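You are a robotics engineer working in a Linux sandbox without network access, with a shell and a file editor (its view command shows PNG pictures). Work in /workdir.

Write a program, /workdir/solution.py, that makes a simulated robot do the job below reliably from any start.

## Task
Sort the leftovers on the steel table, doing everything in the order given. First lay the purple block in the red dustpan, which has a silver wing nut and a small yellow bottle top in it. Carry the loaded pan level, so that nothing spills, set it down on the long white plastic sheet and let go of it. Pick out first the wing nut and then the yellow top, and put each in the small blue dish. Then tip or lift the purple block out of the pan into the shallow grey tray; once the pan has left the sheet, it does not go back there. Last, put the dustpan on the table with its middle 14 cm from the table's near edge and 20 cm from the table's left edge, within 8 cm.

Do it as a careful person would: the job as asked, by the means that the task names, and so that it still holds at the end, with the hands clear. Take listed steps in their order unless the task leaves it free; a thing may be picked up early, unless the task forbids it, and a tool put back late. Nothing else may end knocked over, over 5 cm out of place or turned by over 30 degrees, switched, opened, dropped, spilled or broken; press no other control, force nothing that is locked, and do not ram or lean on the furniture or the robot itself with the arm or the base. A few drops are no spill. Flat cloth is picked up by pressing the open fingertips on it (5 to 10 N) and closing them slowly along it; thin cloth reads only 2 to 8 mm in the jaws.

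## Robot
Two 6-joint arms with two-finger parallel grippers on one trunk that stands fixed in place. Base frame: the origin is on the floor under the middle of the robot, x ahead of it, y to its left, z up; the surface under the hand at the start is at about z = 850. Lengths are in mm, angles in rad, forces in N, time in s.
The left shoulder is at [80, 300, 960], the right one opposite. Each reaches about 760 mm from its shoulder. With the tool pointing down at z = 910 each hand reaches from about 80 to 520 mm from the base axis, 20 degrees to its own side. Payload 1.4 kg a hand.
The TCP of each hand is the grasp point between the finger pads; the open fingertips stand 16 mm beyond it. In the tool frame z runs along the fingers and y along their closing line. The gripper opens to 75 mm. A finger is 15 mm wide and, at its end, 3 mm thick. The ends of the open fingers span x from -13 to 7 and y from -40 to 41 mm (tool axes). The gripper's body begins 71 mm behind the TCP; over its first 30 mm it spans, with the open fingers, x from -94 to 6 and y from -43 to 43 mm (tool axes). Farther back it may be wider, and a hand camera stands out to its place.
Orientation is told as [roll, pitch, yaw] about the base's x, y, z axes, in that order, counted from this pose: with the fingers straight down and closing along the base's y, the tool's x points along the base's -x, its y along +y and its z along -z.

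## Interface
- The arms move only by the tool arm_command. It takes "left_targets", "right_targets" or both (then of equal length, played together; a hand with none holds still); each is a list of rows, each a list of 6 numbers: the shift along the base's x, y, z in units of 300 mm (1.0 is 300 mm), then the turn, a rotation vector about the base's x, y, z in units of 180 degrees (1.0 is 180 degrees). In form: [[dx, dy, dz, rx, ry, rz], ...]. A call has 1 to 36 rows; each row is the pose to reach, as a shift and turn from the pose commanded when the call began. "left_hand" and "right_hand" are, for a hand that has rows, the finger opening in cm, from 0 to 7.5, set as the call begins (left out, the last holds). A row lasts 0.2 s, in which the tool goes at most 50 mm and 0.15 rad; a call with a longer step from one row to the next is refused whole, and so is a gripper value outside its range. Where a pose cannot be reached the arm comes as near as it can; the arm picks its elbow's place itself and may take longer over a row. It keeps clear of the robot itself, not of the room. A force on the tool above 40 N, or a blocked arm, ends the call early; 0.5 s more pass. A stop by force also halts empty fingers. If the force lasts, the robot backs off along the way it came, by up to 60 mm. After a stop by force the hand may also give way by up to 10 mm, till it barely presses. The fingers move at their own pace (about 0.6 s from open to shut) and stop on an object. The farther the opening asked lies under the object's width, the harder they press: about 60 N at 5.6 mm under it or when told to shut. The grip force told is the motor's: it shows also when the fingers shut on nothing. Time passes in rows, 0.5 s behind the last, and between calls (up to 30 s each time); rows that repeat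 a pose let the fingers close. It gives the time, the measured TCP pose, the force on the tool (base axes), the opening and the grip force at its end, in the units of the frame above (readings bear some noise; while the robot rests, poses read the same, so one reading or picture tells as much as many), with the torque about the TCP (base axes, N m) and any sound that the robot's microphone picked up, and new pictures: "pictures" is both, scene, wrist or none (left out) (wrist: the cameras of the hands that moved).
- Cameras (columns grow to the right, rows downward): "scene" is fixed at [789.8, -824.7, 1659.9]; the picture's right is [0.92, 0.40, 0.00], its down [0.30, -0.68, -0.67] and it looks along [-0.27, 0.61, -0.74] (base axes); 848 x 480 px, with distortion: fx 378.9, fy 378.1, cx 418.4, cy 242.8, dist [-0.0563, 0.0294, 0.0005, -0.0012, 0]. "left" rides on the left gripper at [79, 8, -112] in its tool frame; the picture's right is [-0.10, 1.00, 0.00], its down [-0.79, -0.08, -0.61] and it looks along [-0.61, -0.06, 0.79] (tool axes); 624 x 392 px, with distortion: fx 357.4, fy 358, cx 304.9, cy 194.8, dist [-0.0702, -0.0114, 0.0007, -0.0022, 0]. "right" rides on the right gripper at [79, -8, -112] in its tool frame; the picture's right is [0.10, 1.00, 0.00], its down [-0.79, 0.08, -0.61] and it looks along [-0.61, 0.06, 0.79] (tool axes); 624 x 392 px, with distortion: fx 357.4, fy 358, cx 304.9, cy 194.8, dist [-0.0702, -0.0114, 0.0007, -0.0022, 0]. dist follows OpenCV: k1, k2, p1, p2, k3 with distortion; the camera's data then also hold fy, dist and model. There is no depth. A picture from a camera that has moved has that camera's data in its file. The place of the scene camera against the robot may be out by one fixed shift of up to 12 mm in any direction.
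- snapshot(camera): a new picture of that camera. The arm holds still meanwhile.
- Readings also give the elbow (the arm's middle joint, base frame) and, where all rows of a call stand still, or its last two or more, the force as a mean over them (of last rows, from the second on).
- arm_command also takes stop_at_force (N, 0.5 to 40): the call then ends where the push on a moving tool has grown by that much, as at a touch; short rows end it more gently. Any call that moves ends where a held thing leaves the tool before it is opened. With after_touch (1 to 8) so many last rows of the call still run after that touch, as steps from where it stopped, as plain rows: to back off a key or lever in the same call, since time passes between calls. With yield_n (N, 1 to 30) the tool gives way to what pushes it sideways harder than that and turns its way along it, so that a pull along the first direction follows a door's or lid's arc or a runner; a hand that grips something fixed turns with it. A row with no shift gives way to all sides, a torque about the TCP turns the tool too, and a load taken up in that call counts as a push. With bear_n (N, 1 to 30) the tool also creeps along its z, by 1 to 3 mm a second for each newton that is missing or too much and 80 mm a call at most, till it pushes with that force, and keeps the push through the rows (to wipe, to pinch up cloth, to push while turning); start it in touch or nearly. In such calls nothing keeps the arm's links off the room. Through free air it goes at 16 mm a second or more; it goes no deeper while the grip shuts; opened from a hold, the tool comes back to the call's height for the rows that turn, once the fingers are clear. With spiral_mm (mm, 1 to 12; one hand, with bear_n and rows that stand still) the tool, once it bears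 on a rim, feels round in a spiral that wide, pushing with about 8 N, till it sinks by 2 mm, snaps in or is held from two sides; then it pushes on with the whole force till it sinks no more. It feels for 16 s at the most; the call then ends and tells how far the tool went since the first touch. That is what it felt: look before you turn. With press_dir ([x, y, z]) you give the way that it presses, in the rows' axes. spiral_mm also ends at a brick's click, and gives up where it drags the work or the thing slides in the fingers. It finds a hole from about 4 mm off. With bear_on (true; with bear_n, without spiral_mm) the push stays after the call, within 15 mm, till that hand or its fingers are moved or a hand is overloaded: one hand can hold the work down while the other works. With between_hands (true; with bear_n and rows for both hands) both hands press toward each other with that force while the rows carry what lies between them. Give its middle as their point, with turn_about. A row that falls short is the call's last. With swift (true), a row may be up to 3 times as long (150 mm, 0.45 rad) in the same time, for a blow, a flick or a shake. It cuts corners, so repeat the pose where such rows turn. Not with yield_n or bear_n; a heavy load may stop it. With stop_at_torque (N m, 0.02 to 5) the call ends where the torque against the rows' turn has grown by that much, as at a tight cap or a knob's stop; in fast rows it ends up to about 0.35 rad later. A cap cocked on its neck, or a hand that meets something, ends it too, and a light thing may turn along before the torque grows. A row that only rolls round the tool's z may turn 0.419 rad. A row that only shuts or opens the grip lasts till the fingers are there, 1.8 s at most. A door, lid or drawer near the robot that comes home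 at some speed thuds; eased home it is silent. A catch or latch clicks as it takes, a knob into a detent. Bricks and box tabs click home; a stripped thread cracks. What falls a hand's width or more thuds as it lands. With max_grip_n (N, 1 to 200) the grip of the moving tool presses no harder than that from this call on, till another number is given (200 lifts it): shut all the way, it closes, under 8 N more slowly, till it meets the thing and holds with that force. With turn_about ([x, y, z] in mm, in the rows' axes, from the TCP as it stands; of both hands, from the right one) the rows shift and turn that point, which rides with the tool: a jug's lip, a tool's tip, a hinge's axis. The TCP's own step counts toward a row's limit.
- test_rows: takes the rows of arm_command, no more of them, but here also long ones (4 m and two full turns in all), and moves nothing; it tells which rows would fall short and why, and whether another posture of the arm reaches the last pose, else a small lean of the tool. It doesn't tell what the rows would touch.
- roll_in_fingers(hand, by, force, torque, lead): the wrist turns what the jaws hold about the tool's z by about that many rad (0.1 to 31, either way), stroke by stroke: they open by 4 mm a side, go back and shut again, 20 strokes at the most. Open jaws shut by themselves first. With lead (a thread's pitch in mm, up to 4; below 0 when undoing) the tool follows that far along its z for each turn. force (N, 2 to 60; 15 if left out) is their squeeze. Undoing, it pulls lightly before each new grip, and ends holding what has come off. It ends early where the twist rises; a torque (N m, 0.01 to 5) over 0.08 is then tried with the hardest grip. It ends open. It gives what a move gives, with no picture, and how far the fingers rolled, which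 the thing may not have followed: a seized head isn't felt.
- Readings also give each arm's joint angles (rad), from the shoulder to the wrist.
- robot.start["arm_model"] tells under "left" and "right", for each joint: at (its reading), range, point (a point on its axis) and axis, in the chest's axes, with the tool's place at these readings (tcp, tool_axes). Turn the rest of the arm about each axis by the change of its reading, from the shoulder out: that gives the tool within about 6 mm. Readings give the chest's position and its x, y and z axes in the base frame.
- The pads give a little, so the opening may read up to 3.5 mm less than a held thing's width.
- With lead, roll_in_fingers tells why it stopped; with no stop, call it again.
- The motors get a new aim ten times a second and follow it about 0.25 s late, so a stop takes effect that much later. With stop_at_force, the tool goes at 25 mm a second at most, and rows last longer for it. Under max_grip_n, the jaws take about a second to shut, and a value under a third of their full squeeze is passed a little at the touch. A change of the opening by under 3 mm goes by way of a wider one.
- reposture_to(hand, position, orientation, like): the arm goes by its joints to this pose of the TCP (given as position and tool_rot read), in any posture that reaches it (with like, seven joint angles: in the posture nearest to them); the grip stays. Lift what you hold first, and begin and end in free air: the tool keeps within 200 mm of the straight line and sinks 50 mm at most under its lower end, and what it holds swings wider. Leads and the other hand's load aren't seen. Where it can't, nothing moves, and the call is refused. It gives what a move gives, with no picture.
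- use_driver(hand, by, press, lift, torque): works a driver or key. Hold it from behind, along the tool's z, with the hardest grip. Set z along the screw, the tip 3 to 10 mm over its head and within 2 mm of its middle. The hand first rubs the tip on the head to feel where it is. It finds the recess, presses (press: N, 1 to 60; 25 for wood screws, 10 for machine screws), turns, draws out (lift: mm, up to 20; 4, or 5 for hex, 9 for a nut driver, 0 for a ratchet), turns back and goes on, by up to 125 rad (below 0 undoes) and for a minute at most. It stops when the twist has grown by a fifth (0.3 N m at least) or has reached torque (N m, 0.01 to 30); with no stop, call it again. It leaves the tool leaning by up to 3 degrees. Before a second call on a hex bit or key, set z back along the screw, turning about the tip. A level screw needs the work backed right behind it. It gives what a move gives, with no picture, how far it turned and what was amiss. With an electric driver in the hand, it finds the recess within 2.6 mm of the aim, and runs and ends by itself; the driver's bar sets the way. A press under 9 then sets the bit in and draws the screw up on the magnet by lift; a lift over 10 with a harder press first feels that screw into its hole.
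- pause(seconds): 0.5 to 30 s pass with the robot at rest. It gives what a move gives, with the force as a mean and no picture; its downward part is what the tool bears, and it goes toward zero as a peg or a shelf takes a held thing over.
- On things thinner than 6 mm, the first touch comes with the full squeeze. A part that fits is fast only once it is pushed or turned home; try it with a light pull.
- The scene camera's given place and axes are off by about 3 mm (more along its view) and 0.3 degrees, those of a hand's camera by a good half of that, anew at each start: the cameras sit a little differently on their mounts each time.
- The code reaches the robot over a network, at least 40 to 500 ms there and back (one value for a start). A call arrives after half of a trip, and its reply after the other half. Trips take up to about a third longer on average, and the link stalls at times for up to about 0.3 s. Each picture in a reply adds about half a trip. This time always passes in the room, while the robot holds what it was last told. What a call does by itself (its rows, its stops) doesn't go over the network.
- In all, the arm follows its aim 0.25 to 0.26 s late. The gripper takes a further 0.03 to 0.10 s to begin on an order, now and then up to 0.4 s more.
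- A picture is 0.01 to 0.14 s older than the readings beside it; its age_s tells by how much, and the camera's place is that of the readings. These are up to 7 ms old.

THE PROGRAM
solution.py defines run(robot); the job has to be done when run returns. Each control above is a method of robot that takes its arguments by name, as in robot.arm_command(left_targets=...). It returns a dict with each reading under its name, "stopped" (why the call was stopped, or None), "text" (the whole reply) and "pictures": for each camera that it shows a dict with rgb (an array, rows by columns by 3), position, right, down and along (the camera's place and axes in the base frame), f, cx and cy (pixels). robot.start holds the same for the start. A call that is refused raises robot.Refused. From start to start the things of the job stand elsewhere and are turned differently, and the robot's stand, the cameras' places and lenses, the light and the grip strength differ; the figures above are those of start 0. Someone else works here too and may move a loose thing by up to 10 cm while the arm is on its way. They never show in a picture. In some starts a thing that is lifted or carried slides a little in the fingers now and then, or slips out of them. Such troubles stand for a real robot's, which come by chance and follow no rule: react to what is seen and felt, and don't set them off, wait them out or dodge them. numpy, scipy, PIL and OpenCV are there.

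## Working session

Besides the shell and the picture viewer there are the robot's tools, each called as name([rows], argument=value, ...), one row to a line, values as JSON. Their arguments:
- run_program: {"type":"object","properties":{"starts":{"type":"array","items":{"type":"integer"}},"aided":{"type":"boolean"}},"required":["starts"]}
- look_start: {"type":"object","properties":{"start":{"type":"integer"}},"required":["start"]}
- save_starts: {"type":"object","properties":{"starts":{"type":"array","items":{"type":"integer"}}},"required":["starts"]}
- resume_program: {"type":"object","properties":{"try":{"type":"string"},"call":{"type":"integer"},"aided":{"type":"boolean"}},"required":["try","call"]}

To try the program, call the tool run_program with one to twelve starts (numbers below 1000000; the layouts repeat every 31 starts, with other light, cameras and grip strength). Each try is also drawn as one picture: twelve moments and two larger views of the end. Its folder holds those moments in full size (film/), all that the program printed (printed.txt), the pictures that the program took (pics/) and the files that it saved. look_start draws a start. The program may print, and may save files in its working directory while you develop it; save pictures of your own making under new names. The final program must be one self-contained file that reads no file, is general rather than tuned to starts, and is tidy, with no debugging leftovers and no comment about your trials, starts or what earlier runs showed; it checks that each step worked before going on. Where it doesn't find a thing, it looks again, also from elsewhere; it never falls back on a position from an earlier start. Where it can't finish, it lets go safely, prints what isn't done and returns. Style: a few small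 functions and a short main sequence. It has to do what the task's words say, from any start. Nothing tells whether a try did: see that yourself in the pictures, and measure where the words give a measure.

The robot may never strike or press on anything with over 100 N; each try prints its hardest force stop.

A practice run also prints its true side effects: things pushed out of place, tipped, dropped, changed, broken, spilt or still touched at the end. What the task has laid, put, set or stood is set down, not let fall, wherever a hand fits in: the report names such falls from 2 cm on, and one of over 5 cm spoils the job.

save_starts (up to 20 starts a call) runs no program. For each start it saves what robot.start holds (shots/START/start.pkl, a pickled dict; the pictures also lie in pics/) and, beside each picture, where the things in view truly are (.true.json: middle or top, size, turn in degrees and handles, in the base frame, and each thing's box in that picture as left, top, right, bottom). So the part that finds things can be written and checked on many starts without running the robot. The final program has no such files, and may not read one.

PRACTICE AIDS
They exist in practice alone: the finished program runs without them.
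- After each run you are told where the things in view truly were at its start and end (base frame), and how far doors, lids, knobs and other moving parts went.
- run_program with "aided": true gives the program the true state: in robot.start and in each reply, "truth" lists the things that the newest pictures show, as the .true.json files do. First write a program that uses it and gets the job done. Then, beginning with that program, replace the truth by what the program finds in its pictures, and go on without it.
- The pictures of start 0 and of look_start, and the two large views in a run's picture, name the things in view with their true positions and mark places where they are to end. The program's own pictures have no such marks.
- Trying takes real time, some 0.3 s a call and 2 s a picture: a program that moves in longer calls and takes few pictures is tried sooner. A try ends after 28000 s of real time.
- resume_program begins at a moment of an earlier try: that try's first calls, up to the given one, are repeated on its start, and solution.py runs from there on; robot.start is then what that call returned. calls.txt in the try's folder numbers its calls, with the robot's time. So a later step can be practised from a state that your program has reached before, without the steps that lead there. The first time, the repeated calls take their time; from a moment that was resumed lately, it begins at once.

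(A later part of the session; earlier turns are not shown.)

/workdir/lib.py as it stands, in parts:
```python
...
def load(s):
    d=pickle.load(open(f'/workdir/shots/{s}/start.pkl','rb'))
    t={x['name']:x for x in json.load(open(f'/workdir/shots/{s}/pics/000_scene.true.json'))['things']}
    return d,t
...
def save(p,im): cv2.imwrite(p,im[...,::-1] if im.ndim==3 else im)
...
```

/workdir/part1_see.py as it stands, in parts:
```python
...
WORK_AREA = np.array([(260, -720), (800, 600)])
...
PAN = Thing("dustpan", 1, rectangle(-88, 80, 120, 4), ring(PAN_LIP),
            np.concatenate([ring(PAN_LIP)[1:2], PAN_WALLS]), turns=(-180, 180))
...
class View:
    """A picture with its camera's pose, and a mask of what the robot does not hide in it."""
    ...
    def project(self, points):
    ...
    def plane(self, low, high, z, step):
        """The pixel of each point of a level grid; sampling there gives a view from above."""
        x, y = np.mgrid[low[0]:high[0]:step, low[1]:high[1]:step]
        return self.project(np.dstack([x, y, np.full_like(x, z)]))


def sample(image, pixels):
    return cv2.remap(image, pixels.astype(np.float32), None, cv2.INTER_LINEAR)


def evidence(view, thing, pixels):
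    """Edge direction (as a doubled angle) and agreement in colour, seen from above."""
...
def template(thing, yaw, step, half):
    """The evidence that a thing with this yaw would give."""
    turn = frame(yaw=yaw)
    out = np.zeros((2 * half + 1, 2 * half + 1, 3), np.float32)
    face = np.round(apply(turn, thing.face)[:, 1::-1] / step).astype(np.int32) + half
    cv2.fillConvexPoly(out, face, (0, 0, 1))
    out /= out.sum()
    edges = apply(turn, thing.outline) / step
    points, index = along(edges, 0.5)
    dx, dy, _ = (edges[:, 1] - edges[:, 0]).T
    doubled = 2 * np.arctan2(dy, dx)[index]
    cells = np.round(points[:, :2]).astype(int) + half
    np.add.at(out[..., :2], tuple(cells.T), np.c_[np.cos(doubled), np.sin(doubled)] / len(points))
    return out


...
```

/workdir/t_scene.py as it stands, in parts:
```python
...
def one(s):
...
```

```bash
cd /workdir && cat t_scene.py lib.py kin.py base.py calib.py
```

```text
import sys,time
from part1_see import *
from lib import load,pickle,moved,save,tile
np.set_printoptions(precision=1,suppress=True,linewidth=200)
X=pickle.load(open('camerr.pkl','rb'))
def truth(t):
    o={}
    for th,n,dy,off in((PAN,'dustpan',180,(-38,0,-32)),(SHEET,'white acrylic offcut',90,(0,-15,-1)),(DISH,'dish for end caps',0,(0,0,-4)),(TRAY,'tray for cut strokes',0,(0,0,-3)),(BLOCK,'purple acrylic block',0,(0,0,-6)),(NUT,'wing nut',0,(0,0,-9)),(TOP,'yellow bottle top',0,(0,0,-5)),(CORNER,'bare back strip of the steel table',90,(-145,970,0))):
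        if n in t: o[th]=frame(t[n].get('centre',t[n].get('top')),t[n]['yaw']-dy)@frame(off)
    return o
def err(th,p,T):
    per=360 if th.turns[1]!=90 else 180
    return np.r_[(p-T)[:3,3],(angles(p)[0]-angles(T)[0]+per/2)%per-per/2]
def hand(d,s): r=np.degrees(d[s+'_tool_rot']); return frame(d[s+'_position'],r[2],-r[1],r[0])
def one(s):
    d,t=load(s); T=truth(t); T[CORNER]=T[PAN]@frame((-210,320,0)); c=d['pictures']['scene']; v=View(c,np.eye(4)); out={}
    cube=np.array(list(product((-1,1),repeat=3)))*38
    for a,y in(('left',300),('right',-300)):
        H=hand(d,a); J=[np.array((80,y,960)),np.array(d[a+'_elbow'])+(0,0,30),apply(H,(44,0,240)),apply(H,(44,0,100))]
        for p,q in zip(J,J[1:]): v.hide(np.vstack([p+cube,q+cube]),2)
        v.hide(apply(H,np.vstack(fingers(75))),2)
    for th in(PAN,BLOCK,DISH,TRAY,SHEET,CORNER):
        t0=time.time(); p,sc=match_outline(v,th,WORK_AREA,850); q=1
        if th.edges is not None: p,m,q=fit_edges(v,th,p,(20,20,0,0,0,10),v.pose,np.zeros(6))
        out[th.name]=(err(th,p,T[th]),sc,q,time.time()-t0)
    return out
if __name__=='__main__':
    from multiprocessing import Pool
    cv2.setNumThreads(1)
    R=Pool(2).map(one,range(100))
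    for n in R[0]:
        E=np.array([r[n][0]-np.r_[np.median([x[0][:3] for x in r.values()],0),0] for r in R]); S=np.array([r[n][1:] for r in R]); bad=(np.linalg.norm(E[:,:2],axis=1)>15)|(abs(E[:,3])>8)
        print(n,'rms',np.sqrt((E[~bad]**2).mean(0)),'score%',np.percentile(S[~bad,0]*100,[0,5,20,50]),'fit%',np.percentile(S[~bad,1]*100,[0,5,20,50]),'t',S[:,2].mean().round(2))
        for s in np.where(bad)[0]: print('    bad',s,E[s],S[s,:2]*100)
import numpy as np, cv2, pickle, json
def project(cam,P):
    P=np.asarray(P,float)-np.asarray(cam['position'])
    z=P@np.asarray(cam['along']); x=P@np.asarray(cam['right'])/z; y=P@np.asarray(cam['down'])/z
    k1,k2,p1,p2,k3=cam['dist']; r=x*x+y*y
    s=1+k1*r+k2*r*r+k3*r**3
    u=x*s+2*p1*x*y+p2*(r+2*x*x); v=y*s+p1*(r+2*y*y)+2*p2*x*y
    out=np.stack([cam['f']*u+cam['cx'],cam['fy']*v+cam['cy']],-1)
    out[(z<=0)|(r>2.2)]=-1e4
    return out
def ortho(cam,x0,x1,y0,y1,z,res=1.0):
    X,Y=np.meshgrid(np.arange(x1,x0,-res),np.arange(y1,y0,-res),indexing='ij')
    uv=project(cam,np.stack([X,Y,np.full_like(X,z)],-1)).astype(np.float32)
    return cv2.remap(cam['rgb'],uv[...,0],uv[...,1],cv2.INTER_CUBIC)
def load(s):
    d=pickle.load(open(f'/workdir/shots/{s}/start.pkl','rb'))
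    t={x['name']:x for x in json.load(open(f'/workdir/shots/{s}/pics/000_scene.true.json'))['things']}
    return d,t
def loadpic(p):
    c=json.load(open(p[:-4]+'.json')); c={k:(np.array(v) if isinstance(v,list) else v) for k,v in c.items()}
    c['rgb']=cv2.imread(p)[...,::-1].copy(); return c
def save(p,im): cv2.imwrite(p,im[...,::-1] if im.ndim==3 else im)
def tile(ims,n):
    h=max(i.shape[0] for i in ims); w=max(i.shape[1] for i in ims)
    R=(len(ims)+n-1)//n; o=np.zeros((R*h,n*w,3),np.uint8)
    for k,i in enumerate(ims):
        if i.ndim==2: i=np.repeat(i[...,None],3,2)
        o[k//n*h:k//n*h+i.shape[0],k%n*w:k%n*w+i.shape[1]]=i
    return o
from scipy.optimize import least_squares
from scipy.spatial.transform import Rotation as Rot
def corners(t):
    c=np.array(t['centre']); s=np.array(t['size'])/2
    R=Rot.from_euler('z',t['yaw'],degrees=True).as_matrix()
    return c+np.array([[a,b,d] for a in(-1,1) for b in(-1,1) for d in(-1,1)])*s@R.T
def moved(cam,p,piv):
    R=Rot.from_rotvec(p[3:6]).as_matrix(); c=dict(cam)
    c['position']=piv+R@(np.array(cam['position'])-piv)+p[:3]
    for k in('right','down','along'): c[k]=R@np.array(cam[k])
    return c
def fitcam(cam,things,piv):
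    T=[t for t in things if 'box' in t and 'centre' in t and 'size' in t and t['size'][0]<100 and t.get('tilt',0)<3]
    def res(p):
        c=moved(cam,p,piv); r=[]
        for t in T:
            uv=project(c,corners(t)); r+=list(np.r_[uv.min(0),uv.max(0)]-t['box'])
        return np.r_[r,p[:3]/20,p[3:]/0.1]
    r0=res(np.zeros(6))
    s=least_squares(res,np.zeros(6),x_scale=[1,1,1,.01,.01,.01],loss='soft_l1')
    return s.x,len(T),np.sqrt(np.mean(r0**2)),np.sqrt(np.mean(s.fun**2))
import numpy as np
from scipy.optimize import least_squares
from scipy.spatial.transform import Rotation as Rot
DOWN=np.diag([-1.,1.,-1.])
def pose_rot(yaw=0,lean=0,roll=0):
    return Rot.from_euler('xyz',[roll,-lean,yaw],degrees=True).as_matrix()@DOWN
def fk(m,q,chest=(0,0,960)):
    p=np.array(m['tcp'],float); R=np.array(m['tool_axes']).T
    for i in (6,5,4,3,1,0):
        a=np.array(m['axis'][i]); T=Rot.from_rotvec(a/np.linalg.norm(a)*(q[i]-m['at'][i])).as_matrix()
        p=m['point'][i]+T@(p-m['point'][i]); R=T@R
    return p+chest,R
def ik(m,p,R):
    idx=[0,1,3,4,5,6]; rg=np.array(m['range'])[idx]
    def res(x):
        q=np.zeros(7); q[idx]=x; a,B=fk(m,q)
        return np.r_[a-p,200*Rot.from_matrix(B@R.T).as_rotvec()]
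    s=least_squares(res,[0,.8,1.2,1.1,1.57,0],bounds=(rg[:,0],rg[:,1]))
    return s.x,np.linalg.norm(s.fun)
import pickle
class Arm:
    def __init__(s,robot,side):
        s.r=robot; s.side=side; s.last=robot.start
    @property
    def p(s): return np.array(s.last[s.side+'_position'])
    @property
    def R(s): return Rot.from_euler('xyz',s.last[s.side+'_tool_rot']).as_matrix()@DOWN
    def get(s,k): return s.last[s.side+'_'+k]
    def move(s,p,R=None,step=40,hold=1,grip=None,**kw):
        d=np.array(p)-s.p; w=np.zeros(3) if R is None else Rot.from_matrix(R@s.R.T).as_rotvec()
        n=int(max(1,np.ceil(np.linalg.norm(d)/step),np.ceil(np.linalg.norm(w)/.13))); n=min(n,36-hold)
        rows=[list(np.r_[d/300,w/np.pi]*min(1,(i+1)/n)) for i in range(n+hold)]
        if grip is not None: kw[s.side+'_hand']=grip/10
        s.last=s.r.arm_command(**{s.side+'_targets':rows},**kw)
        print(s.side,'aim',np.round(p,1),'err',np.round(s.p-p,1),'rot',None if R is None else np.round(np.degrees(Rot.from_matrix(s.R@R.T).as_rotvec()),1),'F',s.get('wrist_force'),'T',s.get('torque'),'gap',s.get('finger_gap'),s.last['stopped'])
        return s.last
from lib import *
from kin import *
from scipy.ndimage import map_coordinates
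from scipy.sparse import lil_matrix
np.set_printoptions(precision=1,suppress=True,linewidth=200)
def gmask(c,p,R,gap):
    m=np.zeros(c['rgb'].shape[:2],np.uint8)
    F=np.array([(7,0,16),(7,3,16),(-13,0,8),(-62,0,-60),(8,0,-70),(8,24,-50),(9,24,-70),(-62,24,-66)],float)
    for s in(1,-1):
        P=(F+[0,gap/2,0])*[1,s,1]
        cv2.fillConvexPoly(m,cv2.convexHull(project(c,p+P@R.T).astype(np.int32)),1)
    P=np.array([(8,y,z) for y in(-50,0,50) for z in(-62,-90)])
    cv2.fillConvexPoly(m,cv2.convexHull(project(c,p+P@R.T).astype(np.int32)),1)
    return cv2.dilate(m,cv2.getStructuringElement(cv2.MORPH_ELLIPSE,(29,29)))
S0=dict(lipw=121,lipb=-91,lipz=4.5,wx=-125,wz=5,kx=40,h=50,bx=84,s0x=189,s0y=110,s1x=166,s1y=-62,s2x=-191,s2y=-115,s3x=-168,s3y=-4,dl=46,dw=36,dh=18,tl=101,tw=131,th=20,near=-210,left=320)
def ring(P): return [(P[i],P[(i+1)%len(P)]) for i in range(len(P))]
def rim(a,b,h,r): return [((s*a,-b+r,h),(s*a,b-r,h)) for s in(1,-1)]+[((-a+r,s*b,h),(a-r,s*b,h)) for s in(1,-1)]
def shapes(v):
    S=type('S',(),dict(zip(S0,v))); w=122.5; o={}
    o['dustpan']=[((-133.5,-S.lipw,1),(-133.5,S.lipw,1)),((S.lipb,-110,S.lipz),(S.lipb,110,S.lipz)),((S.bx,-w,S.h),(S.bx,w,S.h)),((S.bx,-w,1),(S.bx,w,1))]
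    for y in(w,-w): o['dustpan']+=[((S.wx,y,S.wz),(S.kx,y,S.h)),((S.kx,y,S.h),(S.bx,y,S.h)),((S.bx,y,S.h),(S.bx,y,1)),((S.bx,y,1),(S.wx,y,1))]
    o['white acrylic offcut']=ring([(S.s0x,S.s0y,3),(S.s1x,S.s1y,3),(S.s2x,S.s2y,3),(S.s3x,S.s3y,3)])
    o['dish for end caps']=rim(S.dl,S.dw,S.dh,10); o['tray for cut strokes']=rim(S.tl,S.tw,S.th,15)
    Q=[(45,25),(-45,25),(-45,-25),(45,-25)]
    o['purple acrylic block']=ring([q+(0,) for q in Q])+ring([q+(12,) for q in Q])
    o['table']=[((S.near,-600,0),(S.near,300,0)),((-200,S.left,0),(300,S.left,0))]
    return {k:np.array(x,float) for k,x in o.items()}
def poses(t):
    o={}
    for n,dy,off in(('dustpan',180,(-38,0,-32)),('white acrylic offcut',90,(0,0,-1)),('dish for end caps',0,(0,0,-4)),('tray for cut strokes',0,(0,0,-3)),('purple acrylic block',0,(0,0,-6))):
        if n in t and t[n].get('tilt',0)<1:
            R=Rot.from_euler('z',t[n]['yaw']-dy,degrees=True).as_matrix(); o[n]=(R,np.array(t[n].get('centre',t[n].get('top')))+R@off)
    if 'bare back strip of the steel table' in t: o['table']=(np.eye(3),np.array(t['bare back strip of the steel table']['top'])+[65,650,0])
    return o
def match(v,sh,reach):
    c=moved(v['c'],v['x'],v['piv']); M=[]; H,W=v['m'].shape
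    for n,(R,p) in v['o'].items():
        E=sh[n]@R.T+p; eye=c['position']
        for i,(a,b) in enumerate(E):
            nn=np.cross(a-eye,b-eye); nn/=np.linalg.norm(nn); d=(E.reshape(-1,3)-eye)@nn
            if d.min()<-2 and d.max()>2 and not(n=='dustpan' and i==1): continue
            f=np.linspace(.06,.94,max(3,int(np.linalg.norm(b-a)/8)))
            u=project(c,a+f[:,None]*(b-a)); t=project(c,a+(f[:,None]+.01)*(b-a))-u
            ok=(u>5).all(1)&(u<[W-5,H-5]).all(1)&(np.abs(t).sum(1)<100); f,u,t=f[ok],u[ok],t[ok]
            ok=v['m'][u[:,1].astype(int),u[:,0].astype(int)]==0; f,u,t=f[ok],u[ok],t[ok]
            if len(f)<2: continue
            N=t[:,::-1]*[1,-1]/np.linalg.norm(t,axis=1)[:,None]; s=np.arange(-reach,reach+.1,.25)
            q=(u[:,None]+s[None,:,None]*N[:,None]).astype(np.float32)
            pr=cv2.remap(v['f'],q[...,0],q[...,1],cv2.INTER_CUBIC,borderMode=cv2.BORDER_REPLICATE)
            g=np.linalg.norm(pr[:,4:]-pr[:,:-4],axis=2)*(1-cv2.remap(v['m'],q[...,0],q[...,1],0)[:,2:-2]); k=g.argmax(1); ok=(g.max(1)>3)&(k>0)&(k<g.shape[1]-1)
            M.append((n,i,f[ok],(u+s[2:-2][k][:,None]*N)[ok],N[ok]))
    return M
def resid(v,x,sh):
    if not v['M']: return np.zeros(0)
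    P=np.vstack([(sh[n][i,0]+f[:,None]*(sh[n][i,1]-sh[n][i,0]))@v['o'][n][0].T+v['o'][n][1] for n,i,f,u,N in v['M']])
    return ((project(moved(v['c'],x,v['piv']),P)-np.vstack([m[3] for m in v['M']]))*np.vstack([m[4] for m in v['M']])).sum(1)
def fitview(v,sh,reaches):
    for reach in reaches:
        v['M']=match(v,sh,reach)
        s=least_squares(lambda x:np.r_[resid(v,x,sh),x/v['sig']*reach/4],v['x'],x_scale=v['sig'],loss='cauchy',f_scale=reach/4); v['x']=s.x
    r=resid(v,v['x'],sh); v['n']=len(r); v['e']=np.median(np.abs(r)) if len(r) else 9
    v['sd']=np.sqrt(np.diag(np.linalg.inv(s.jac.T@s.jac+1e-9*np.eye(6))))
def view(l,s,t):
    c=l['pictures'][s]; v=dict(c=c,x=np.zeros(6),o=poses(t),s=s,l=l)
    v['f']=cv2.GaussianBlur(cv2.cvtColor(c['rgb'],cv2.COLOR_RGB2LAB).astype(np.float32)*np.float32([1,2.5,2.5]),(0,0),.8)
    if s=='scene': v.update(piv=c['position'],m=np.zeros(c['rgb'].shape[:2],np.uint8),sig=np.array([10,10,10,.005,.005,.005]))
    else:
        v['R']=R=Rot.from_euler('xyz',l[s+'_tool_rot']).as_matrix()@DOWN; p=np.array(l[s+'_position'])
        v.update(piv=p,m=gmask(c,p,R,l[s+'_finger_gap']),sig=np.array([5,5,5,.05,.05,.05]))
    return v
def draw(v,sh):
    im=v['c']['rgb'].copy(); im[v['m']>0]//=2; c=moved(v['c'],v['x'],v['piv'])
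    for n,(R,p) in v['o'].items():
        for a,b in sh[n]@R.T+p:
            for u in project(c,np.linspace(a,b,30)): 
                if 0<u[0]<2000 and 0<u[1]<2000: cv2.circle(im,tuple(np.round(u).astype(int)),0,(0,255,0),-1)
    return im
if __name__=='__main__':
    V=[]
    for s in(2,3,4,6,7,9,10,13,15,19,20,24,26,30): d,t=load(s); V.append(view(d,'scene',t))
    for r in('004_start4','005_start24'):
        for l in pickle.load(open(f'runs/{r}/log.pkl','rb')):
            s=list(l['pictures'])[0]
            if s!='scene': V.append(view(l,s,{x['name']:x for x in l['truth']})); V[-1]['run']=r
    z=np.array(list(S0.values()),float); z0=z.copy()
    for v in V: fitview(v,shapes(z),(10,7,4) if v['s']=='scene' else (30,24,16,10,6))
    for it,reach in enumerate((6,5,4,3,3)):
        U=[v for v in V if v['n']>60 and v['e']<reach/3.5]
        for v in U: v['M']=match(v,shapes(z),reach)
        for k in range(3):   # Schur-reduced Gauss-Newton
            A=np.eye(len(z))/25; b=(z0-z)/25; shs=[shapes(z+.1*e) for e in np.eye(len(z))]; sh=shapes(z); keep=[]
            for v in U:
                r=resid(v,v['x'],sh); w=1/(1+(r/.7)**2)
                Jz=np.array([(resid(v,v['x'],s_)-r)/.1 for s_ in shs]).T; Jx=np.array([(resid(v,v['x']+e*v['sig']*.01,sh)-r)/.01 for e in np.eye(6)]).T
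                Hx=np.linalg.inv(Jx.T*w@Jx+np.eye(6)); C=Jz.T*w@Jx; gx=-Jx.T*w@r-v['x']/v['sig']
                A+=Jz.T*w@Jz-C@Hx@C.T; b+=-Jz.T*w@r-C@Hx@gx; keep.append((Hx,C,gx))
            dz=np.linalg.solve(A,b); z+=dz
            for v,(Hx,C,gx) in zip(U,keep): v['x']=v['x']+v['sig']*(Hx@(gx-C.T@dz))
        for v in V: fitview(v,shapes(z),(reach*2,reach))
    print({k:round(float(a),1) for k,a in zip(S0,z)}); np.save('shape.npy',z)
    for v in V:
        if v['s']!='scene' and v['n']>50 and v['e']<.7 and v['sd'][:3].max()<1.5:
            e=Rot.from_matrix(v['R']@DOWN).as_euler('xyz',degrees=True)
            print(v['run'][-2:],v['s'][0],v['piv'].round().astype(int),e[:0:-1].round().astype(int),'base',v['x'][:3],np.degrees(v['x'][3:]),'tool',v['R'].T@v['x'][:3],np.degrees(v['R'].T@v['x'][3:]),v['n'],round(v['e'],1))
    save('/tmp/m.png',tile([draw(V[i],shapes(z)) for i in(14,16,18,20,25,28)],2))
```

View /workdir/start0/pics/000_scene.png

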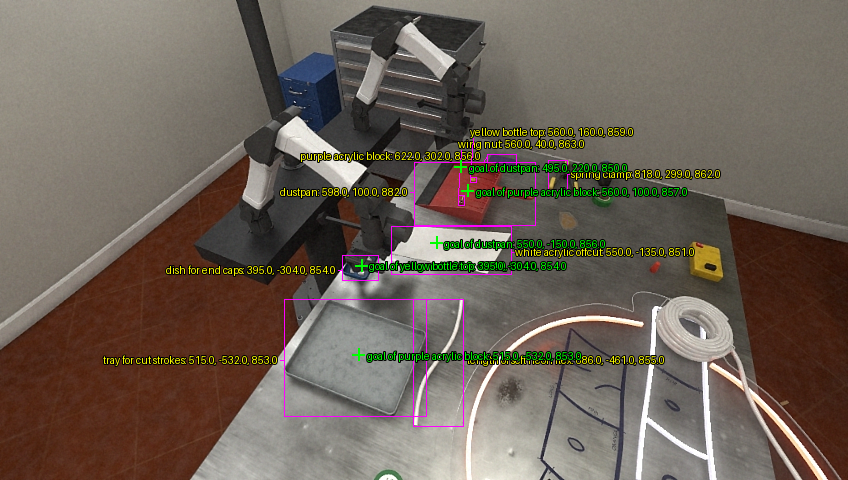

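```bash
cd /workdir && cat > /tmp/t1.py <<'E'
import sys; sys.path.insert(0,'/workdir')
from t_scene import *
for s in (0,2):
    for k,v in one(s).items(): print(s,k,v)
d,t=load(0); c=d['pictures']['scene']; v=View(c,np.eye(4))
print(v.project(np.array([[560,100,850.]])), c.keys())
px=v.plane(WORK_AREA[0],WORK_AREA[1],854,2.0)
e=evidence(v,PAN,px)
save('/tmp/a.png',np.vstack([sample(c['rgb'],px),np.uint8(np.clip(e*127+128,0,255))]))
E
OMP_NUM_THREADS=1 python3 /tmp/t1.py
```

```text
0 dustpan (array([  -9.8,    7. ,    0. , -179.4]), 0.39065122604370117, np.float64(0.4315352697095436), 2.159883975982666)
0 purple block (array([ 15.7, -10.1,   0. ,  88.4]), 0.12123320996761322, np.float64(0.3888888888888889), 1.1713550090789795)
0 blue dish (array([ -3. ,   2. ,   0. , -76.5]), 0.06938106566667557, 0.0, 0.9958157539367676)
0 grey tray (array([201. ,  52. ,   0. , -13.2]), 0.3186051547527313, 1, 0.8742291927337646)
0 white sheet (array([ 226. , -375. ,    0. ,  -15.3]), 0.3110237419605255, 1, 2.71640944480896)
0 table's near left corner (array([ 132. , -750. ,    0. ,    2.7]), 0.34631583094596863, 1, 1.262010097503662)
2 dustpan (array([   3.1,   -5.4,    0. , -180. ]), 0.4541248083114624, np.float64(0.4190871369294606), 2.025233268737793)
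2 purple block (array([  3.2,  16.2,   0. , -90. ]), 0.12595342099666595, np.float64(0.3611111111111111), 1.1912500858306885)
2 blue dish (array([ -8.1, -45.1,   0. , -17. ]), 0.09374246001243591, np.float64(0.6956521739130435), 1.1712017059326172)
2 grey tray (array([137. , -34. ,   0. , -71.1]), 0.31563517451286316, 1, 0.8889336585998535)
2 white sheet (array([ 235. , -407. ,    0. ,  170.7]), 0.3724558651447296, 1, 2.7512588500976562)
2 table's near left corner (array([ 222. , -938. ,    0. ,    4.1]), 0.3184624910354614, 1, 1.2174553871154785)
[[466.9 194.2]] dict_keys(['position', 'right', 'down', 'along', 'f', 'cx', 'cy', 'fy', 'dist', 'model', 'age_s', 'rgb'])
```

View /tmp/a.png

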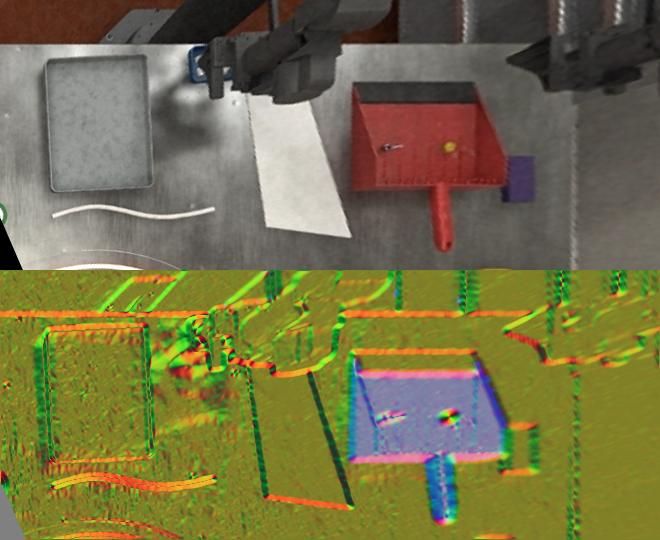

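```bash
cd /workdir && sed -i 's/doubled = 2 \* np.arctan2(dy, dx)\[index\]/doubled = 2 * np.arctan2(dx, -dy)[index]/' part1_see.py && sed -i 's/range(100))/range(int(sys.argv[1])))/' t_scene.py && export OMP_NUM_THREADS=1 OPENBLAS_NUM_THREADS=1 && time python3 t_scene.py 100
```

```text
dustpan rms [1.8 4.4 0.  0.4] score% [ 72.4 105.4 112.  116.3] fit% [60.8 66.3 73.8 88.8] t 2.02
    bad 5 [ 0.9 15.4  0.   1. ] [90.4 78. ]
purple block rms [2.2 7.2 0.  0.5] score% [ 23.2  60.   95.1 106.2] fit% [ 72.2  82.1  98.2 100. ] t 1.15
    bad 5 [-0.9 21.5  0.  -1. ] [95.9 96.9]
    bad 19 [-2.3 16.8  0.   0.3] [94.  77.8]
    bad 32 [14.1 33.5  0.  87.4] [30.  86.2]
    bad 40 [ -64.8 -819.9    0.    34.5] [19.1  0. ]
    bad 41 [-19.4   4.5   0.   -0. ] [101.9  62.5]
blue dish rms [3.  2.8 0.  1.3] score% [22.1 28.6 39.6 50.4] fit% [ 0.  75.7 87.7 94.8] t 1.01
    bad 17 [-102.3  740.6    0.    79.6] [53.3 42.9]
    bad 24 [ 10.5   3.3   0.  -89.4] [30.8 64.6]
    bad 36 [-67.9 909.2   0.  -22.8] [62.1 58.8]
    bad 47 [-93.  721.9   0.  -39.5] [59.2 41.2]
    bad 48 [  4.1   6.8   0.  -89.9] [53.8 61.8]
    bad 77 [ -0.8   7.5   0.  -88.9] [40.5 72.7]
    bad 78 [12.5 -7.1  0.  89.8] [31.2 79.4]
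grey tray rms [3.8 3.9 0.  0.6] score% [50.4 68.  83.2 88. ] fit% [100. 100. 100. 100.] t 0.87
    bad 5 [ -5.7 -14.4   0.    0.1] [ 80.1 100. ]
    bad 40 [-1.8 16.1  0.   0.1] [ 64.4 100. ]
    bad 53 [15.1 -1.   0.  -4.1] [ 71. 100.]
    bad 97 [-9.8 26.   0.   0.1] [ 60.3 100. ]
white sheet rms [1.9 2.2 0.  0.4] score% [57.9 64.7 77.1 88.8] fit% [100. 100. 100. 100.] t 2.67
    bad 1 [ 197.2 -373.9    0.  -100.7] [ 53.7 100. ]
    bad 63 [ 194.  -375.1    0.   -99.2] [ 57. 100.]
    bad 67 [ 192.5 -303.7    0.    71.6] [ 53.8 100. ]
    bad 80 [ 178.3 -384.1    0.    76.1] [ 51.1 100. ]
    bad 94 [ 195.  -375.1    0.   -99.2] [ 58.4 100. ]
table's near left corner rms [1.9 8.6 0.  0.1] score% [51.6 51.8 52.5 53.9] fit% [100. 100. 100. 100.] t 1.25
    bad 0 [   0.  -850.2    0.    -0.7] [ 86.6 100. ]
    bad 1 [ 433.2 -664.9    0.     6.1] [ 50.3 100. ]
    bad 2 [ 109.  -752.4    0.    -1.4] [ 68.4 100. ]
    bad 3 [  93.8 -652.6    0.     6.1] [ 68. 100.]
    bad 4 [    2.1 -1002.4     0.     -0.7] [ 83.1 100. ]
    bad 5 [ 121.3 -696.4    0.    -0.7] [ 61.7 100. ]
    bad 6 [  -0.1 -724.1    0.     0.6] [ 63.8 100. ]
    bad 7 [    0.5 -1020.5     0.      0.6] [ 80.6 100. ]
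    bad 8 [   5.9 -975.4    0.    -2.1] [ 72.8 100. ]
    bad 9 [   5.6 -995.3    0.    -1.4] [ 81.3 100. ]
    bad 10 [   4.6 -461.6    0.    -2.8] [ 60.9 100. ]
    bad 11 [    3.8 -1007.1     0.     -0.1] [ 85.5 100. ]
    bad 12 [   3.6 -725.     0.    -1.4] [ 74.4 100. ]
    bad 13 [   2.1 -996.5    0.    -0.1] [ 82.8 100. ]
    bad 14 [  88.4 -660.     0.     7.5] [ 72.3 100. ]
    bad 15 [  74.4 -658.6    0.     8.2] [ 65.6 100. ]
    bad 16 [    4.6 -1001.      0.     -1.4] [ 79.7 100. ]
    bad 17 [   12.2 -1096.6     0.     -0.7] [ 73.2 100. ]
    bad 18 [   -7.1 -1035.8     0.      0.6] [ 80. 100.]
    bad 19 [   0.5 -983.2    0.    -0.7] [ 91.2 100. ]
    bad 20 [   -4.5 -1010.9     0.      0.6] [ 76.9 100. ]
    bad 21 [ 104.1 -735.5    0.     0.6] [ 64.9 100. ]
    bad 22 [   8.5 -975.5    0.    -1.4] [ 82.8 100. ]
    bad 23 [   8.1 -977.9    0.    -1.4] [ 86.8 100. ]
    bad 24 [   1.  -997.5    0.    -0.1] [ 82.1 100. ]
    bad 25 [   4.2 -442.5    0.    -1.4] [ 80.7 100. ]
    bad 26 [ 116.3 -700.3    0.     0.6] [ 60.5 100. ]
    bad 27 [ 115.5 -730.1    0.    -1.4] [ 76.3 100. ]
    bad 28 [    1.8 -1005.5     0.      0.6] [ 84.3 100. ]
    bad 29 [    0.3 -1050.8     0.     -0.7] [ 90.2 100. ]
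    bad 30 [   6.7 -976.1    0.    -1.4] [ 88.8 100. ]
    bad 31 [   0.  -854.7    0.    -0.1] [ 84.9 100. ]
    bad 32 [  96.  -643.     0.     6.8] [ 71.7 100. ]
    bad 33 [   -2.7 -1011.5     0.     -1.4] [ 84.3 100. ]
    bad 34 [ 109.6 -756.2    0.    -0.1] [ 66.3 100. ]
    bad 35 [  89.2 -655.2    0.     7.5] [ 68.4 100. ]
    bad 36 [   0.8 -446.     0.    -0.1] [ 86.3 100. ]
    bad 37 [   3.8 -974.     0.    -2.1] [ 87.7 100. ]
    bad 38 [   0.3 -990.5    0.    -1.4] [ 83.4 100. ]
    bad 39 [   2.2 -980.1    0.    -1.4] [ 88. 100.]
    bad 40 [   5.2 -437.9    0.    -4.9] [ 68.5 100. ]
    bad 41 [    4.5 -1117.2     0.      0.6] [ 76.2 100. ]
    bad 42 [   6.1 -981.8    0.    -0.7] [ 74.8 100. ]
    bad 43 [   2.5 -446.8    0.     0.6] [ 75.5 100. ]
    bad 44 [   4.4 -978.5    0.    -0.7] [ 86.3 100. ]
    bad 45 [ 112.6 -734.2    0.     0.6] [ 69.6 100. ]
    bad 46 [  74.1 -653.3    0.     6.1] [ 68.4 100. ]
    bad 47 [   2.1 -976.     0.    -1.4] [ 77.1 100. ]
    bad 48 [    1.  -1100.3     0.     -1.4] [ 79. 100.]
    bad 49 [ 104.2 -746.     0.     3.4] [ 59.2 100. ]
    bad 50 [   2.5 -972.7    0.    -1.4] [ 88.1 100. ]
    bad 51 [    2.  -1013.9     0.      0.6] [ 66.4 100. ]
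    bad 52 [    2.1 -1004.      0.     -0.1] [ 81. 100.]
    bad 53 [  -4.9 -728.     0.     0.6] [ 68.9 100. ]
    bad 54 [   3.  -977.     0.    -0.7] [ 84.1 100. ]
    bad 55 [    0.5 -1008.5     0.     -0.1] [ 85.9 100. ]
    bad 56 [  -0.9 -980.3    0.    -1.4] [ 82.1 100. ]
    bad 57 [  -0.  -976.     0.    -1.4] [ 89.6 100. ]
    bad 58 [ 113.5 -729.9    0.    -0.1] [ 70.1 100. ]
    bad 59 [   -1.5 -1011.1     0.     -0.1] [ 68.9 100. ]
    bad 60 [   -1.5 -1035.9     0.     -0.1] [ 92. 100.]
    bad 61 [  79.6 -656.8    0.     7.5] [ 73.5 100. ]
    bad 62 [   -3.8 -1082.6     0.      0.6] [ 89.4 100. ]
    bad 63 [316.   -3.1   0.    0.6] [ 51.1 100. ]
    bad 64 [   5.1 -993.5    0.    -0.7] [ 81.8 100. ]
    bad 65 [  98.5 -650.6    0.     6.1] [ 67.5 100. ]
    bad 66 [   5.  -989.     0.    -1.4] [ 77.8 100. ]
    bad 68 [   6.4 -974.1    0.    -2.1] [ 72.5 100. ]
    bad 69 [   3.4 -974.     0.    -1.4] [ 70. 100.]
    bad 70 [  -1.5 -980.     0.    -1.4] [ 82.4 100. ]
    bad 71 [   6.2 -978.5    0.    -1.4] [ 81.6 100. ]
    bad 72 [    4.9 -1117.6     0.     -0.7] [ 77.3 100. ]
    bad 73 [   -5.1 -1009.2     0.     -1.4] [ 83.5 100. ]
    bad 74 [   1.  -971.2    0.    -1.4] [ 83.6 100. ]
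    bad 75 [   7.1 -974.     0.    -2.1] [ 72.9 100. ]
    bad 76 [   -3.2 -1013.2     0.      0.6] [ 70.5 100. ]
    bad 77 [ 118.1 -705.4    0.     0.6] [ 72.2 100. ]
    bad 78 [ 113.  -714.5    0.     6.1] [ 71.8 100. ]
    bad 79 [   1.5 -437.3    0.    -1.4] [ 86.2 100. ]
    bad 81 [   1.1 -443.     0.    -0.1] [ 85.3 100. ]
    bad 82 [    4.5 -1001.      0.     -1.4] [ 79.4 100. ]
    bad 83 [ 110.1 -750.4    0.    -2.1] [ 67.7 100. ]
    bad 84 [    2.9 -1007.2     0.     -0.1] [ 83.7 100. ]
    bad 85 [   7.7 -974.     0.    -1.4] [ 84.1 100. ]
    bad 86 [   4.3 -978.     0.    -2.8] [ 71.3 100. ]
    bad 87 [   3.8 -974.5    0.    -1.4] [ 80.3 100. ]
    bad 88 [   3.  -975.9    0.    -1.4] [ 82.2 100. ]
    bad 89 [   -0.  -1006.      0.     -0.1] [ 85.1 100. ]
    bad 90 [    0.2 -1005.1     0.     -0.1] [ 84.5 100. ]
    bad 91 [    4.3 -1029.      0.     -0.1] [ 92.1 100. ]
    bad 92 [   -7.5 -1016.      0.      0.6] [ 73.8 100. ]
    bad 93 [   3.4 -849.3    0.    -0.7] [ 72.4 100. ]
    bad 94 [   2.  -438.1    0.    -2.1] [ 53.8 100. ]
    bad 95 [   -0.3 -1009.2     0.      0.6] [ 77.4 100. ]
    bad 96 [    5.8 -1000.5     0.     -0.7] [ 82.1 100. ]
    bad 97 [   0.2 -470.     0.    -0.1] [ 75.3 100. ]
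    bad 98 [  95.  -647.3    0.     7.5] [ 63.7 100. ]
    bad 99 [  -0.1 -999.5    0.    -0.1] [ 82.9 100. ]
real	7m50.218s
user	14m32.932s
sys	0m2.879s
```

```bash
cd /workdir && cat solution.py; ls runs; tail -n 40 runs/$(ls runs | tail -1)/printed.txt | cut -c1-220; python3 - <<'E'
import pickle
L=pickle.load(open('/workdir/runs/005_start24/log.pkl','rb'))
print(len(L)); print([k for k in L[1]]); print(L[1]['text'])
E
```

```text
import numpy as np
from scipy.optimize import least_squares
from scipy.spatial.transform import Rotation as Rot
DOWN=np.diag([-1.,1.,-1.])
def pose_rot(yaw=0,lean=0,roll=0):
    return Rot.from_euler('xyz',[roll,-lean,yaw],degrees=True).as_matrix()@DOWN
def fk(m,q,chest=(0,0,960)):
    p=np.array(m['tcp'],float); R=np.array(m['tool_axes']).T
    for i in (6,5,4,3,1,0):
        a=np.array(m['axis'][i]); T=Rot.from_rotvec(a/np.linalg.norm(a)*(q[i]-m['at'][i])).as_matrix()
        p=m['point'][i]+T@(p-m['point'][i]); R=T@R
    return p+chest,R
def ik(m,p,R):
    idx=[0,1,3,4,5,6]; rg=np.array(m['range'])[idx]
    def res(x):
        q=np.zeros(7); q[idx]=x; a,B=fk(m,q)
        return np.r_[a-p,200*Rot.from_matrix(B@R.T).as_rotvec()]
    s=least_squares(res,[0,.8,1.2,1.1,1.57,0],bounds=(rg[:,0],rg[:,1]))
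    return s.x,np.linalg.norm(s.fun)
import pickle
def run(robot):
    rng=np.random.default_rng(1); log=[]; S=('left','right')
    cmd={s:[np.array(robot.start[s+'_position']),Rot.from_euler('xyz',robot.start[s+'_tool_rot']).as_matrix()@DOWN] for s in S}
    for k in range(22):
        D={}
        for s,sg in zip(S,(1,-1)):
            while True:
                p=rng.uniform([380,150,950],[560,400,1000])*[1,sg,1]; R=pose_rot(-sg*rng.uniform(-30,50),rng.uniform(12,35),rng.uniform(-10,10))
                if k==0: p=np.array([380,350*sg,1000.])
                q,e=ik(robot.start['arm_model'][s],p,R)
                if e<.1 and q[2]>.7 and q[3]<1.35: break
            D[s]=np.r_[(p-cmd[s][0])/300,Rot.from_matrix(R@cmd[s][1].T).as_rotvec()/np.pi]; 
            q0=ik(robot.start['arm_model'][s],p-D[s][:3]*100,Rot.from_rotvec(-D[s][3:]*np.pi/3).as_matrix()@R)[0]
            cmd[s]=[p,R,q,q0]
        r=robot.arm_command(**{s+'_targets':[list(D[s]*(i+1)/12) for i in range(12)] for s in S})
        log.append((dict(cmd),r))
    pickle.dump(log,open('log.pkl','wb'))
003_start4
004_start4
005_start24
006_start24
007_start1
007_start2
007_start24
007_start5
007_start55
75
['stopped', 'text', 't', 'left_position', 'left_tool_rot', 'left_wrist_force', 'left_mean force', 'left_torque', 'left_finger_gap', 'left_grasp_force', 'left_joint angles', 'left_elbow', 'right_position', 'right_tool_rot', 'right_wrist_force', 'right_mean force', 'right_torque', 'right_finger_gap', 'right_grasp_force', 'right_joint angles', 'right_elbow', "right joints allow a turn about the tool's z of", 'chest position', 'chest axes', 'truth', 'pictures']
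t: 8.1
left_position: [277.7, 448.8, 996.0]
left_tool_rot: [-0.004, 0.012, -0.003]
left_wrist_force: [-0.3, 0.0, -1.2]
left_mean force: [-0.64, 0.52, -1.75]
left_torque: [-0.02, -0.02, -0.05]
left_finger_gap: 0.0
left_grasp_force: 35.0
left_joint angles: [-0.515, 0.12, 0.0, 1.635, 1.396, 1.574, -0.518]
left_elbow: [105.0, 326.1, 1222.1]
right_position: [281.4, -450.0, 997.4]
right_tool_rot: [0.004, 0.01, 0.002]
right_wrist_force: [-0.4, 0.3, -2.0]
right_mean force: [-0.31, 0.71, -1.46]
right_torque: [-0.05, -0.02, 0.0]
right_finger_gap: 0.0
right_grasp_force: 36.7
right_joint angles: [-0.513, 0.136, 0.0, 1.613, 1.403, 1.573, -0.515]
right_elbow: [108.9, -327.0, 1221.8]
right joints allow a turn about the tool's z of: [2.793, -1.571]
chest position: [-0.2, 0.0, 960.0]
chest axes: [[1.0, 0.0, 0.0], [0.0, 1.0, 0.0], [0.0, 0.0, 1.0]]
```

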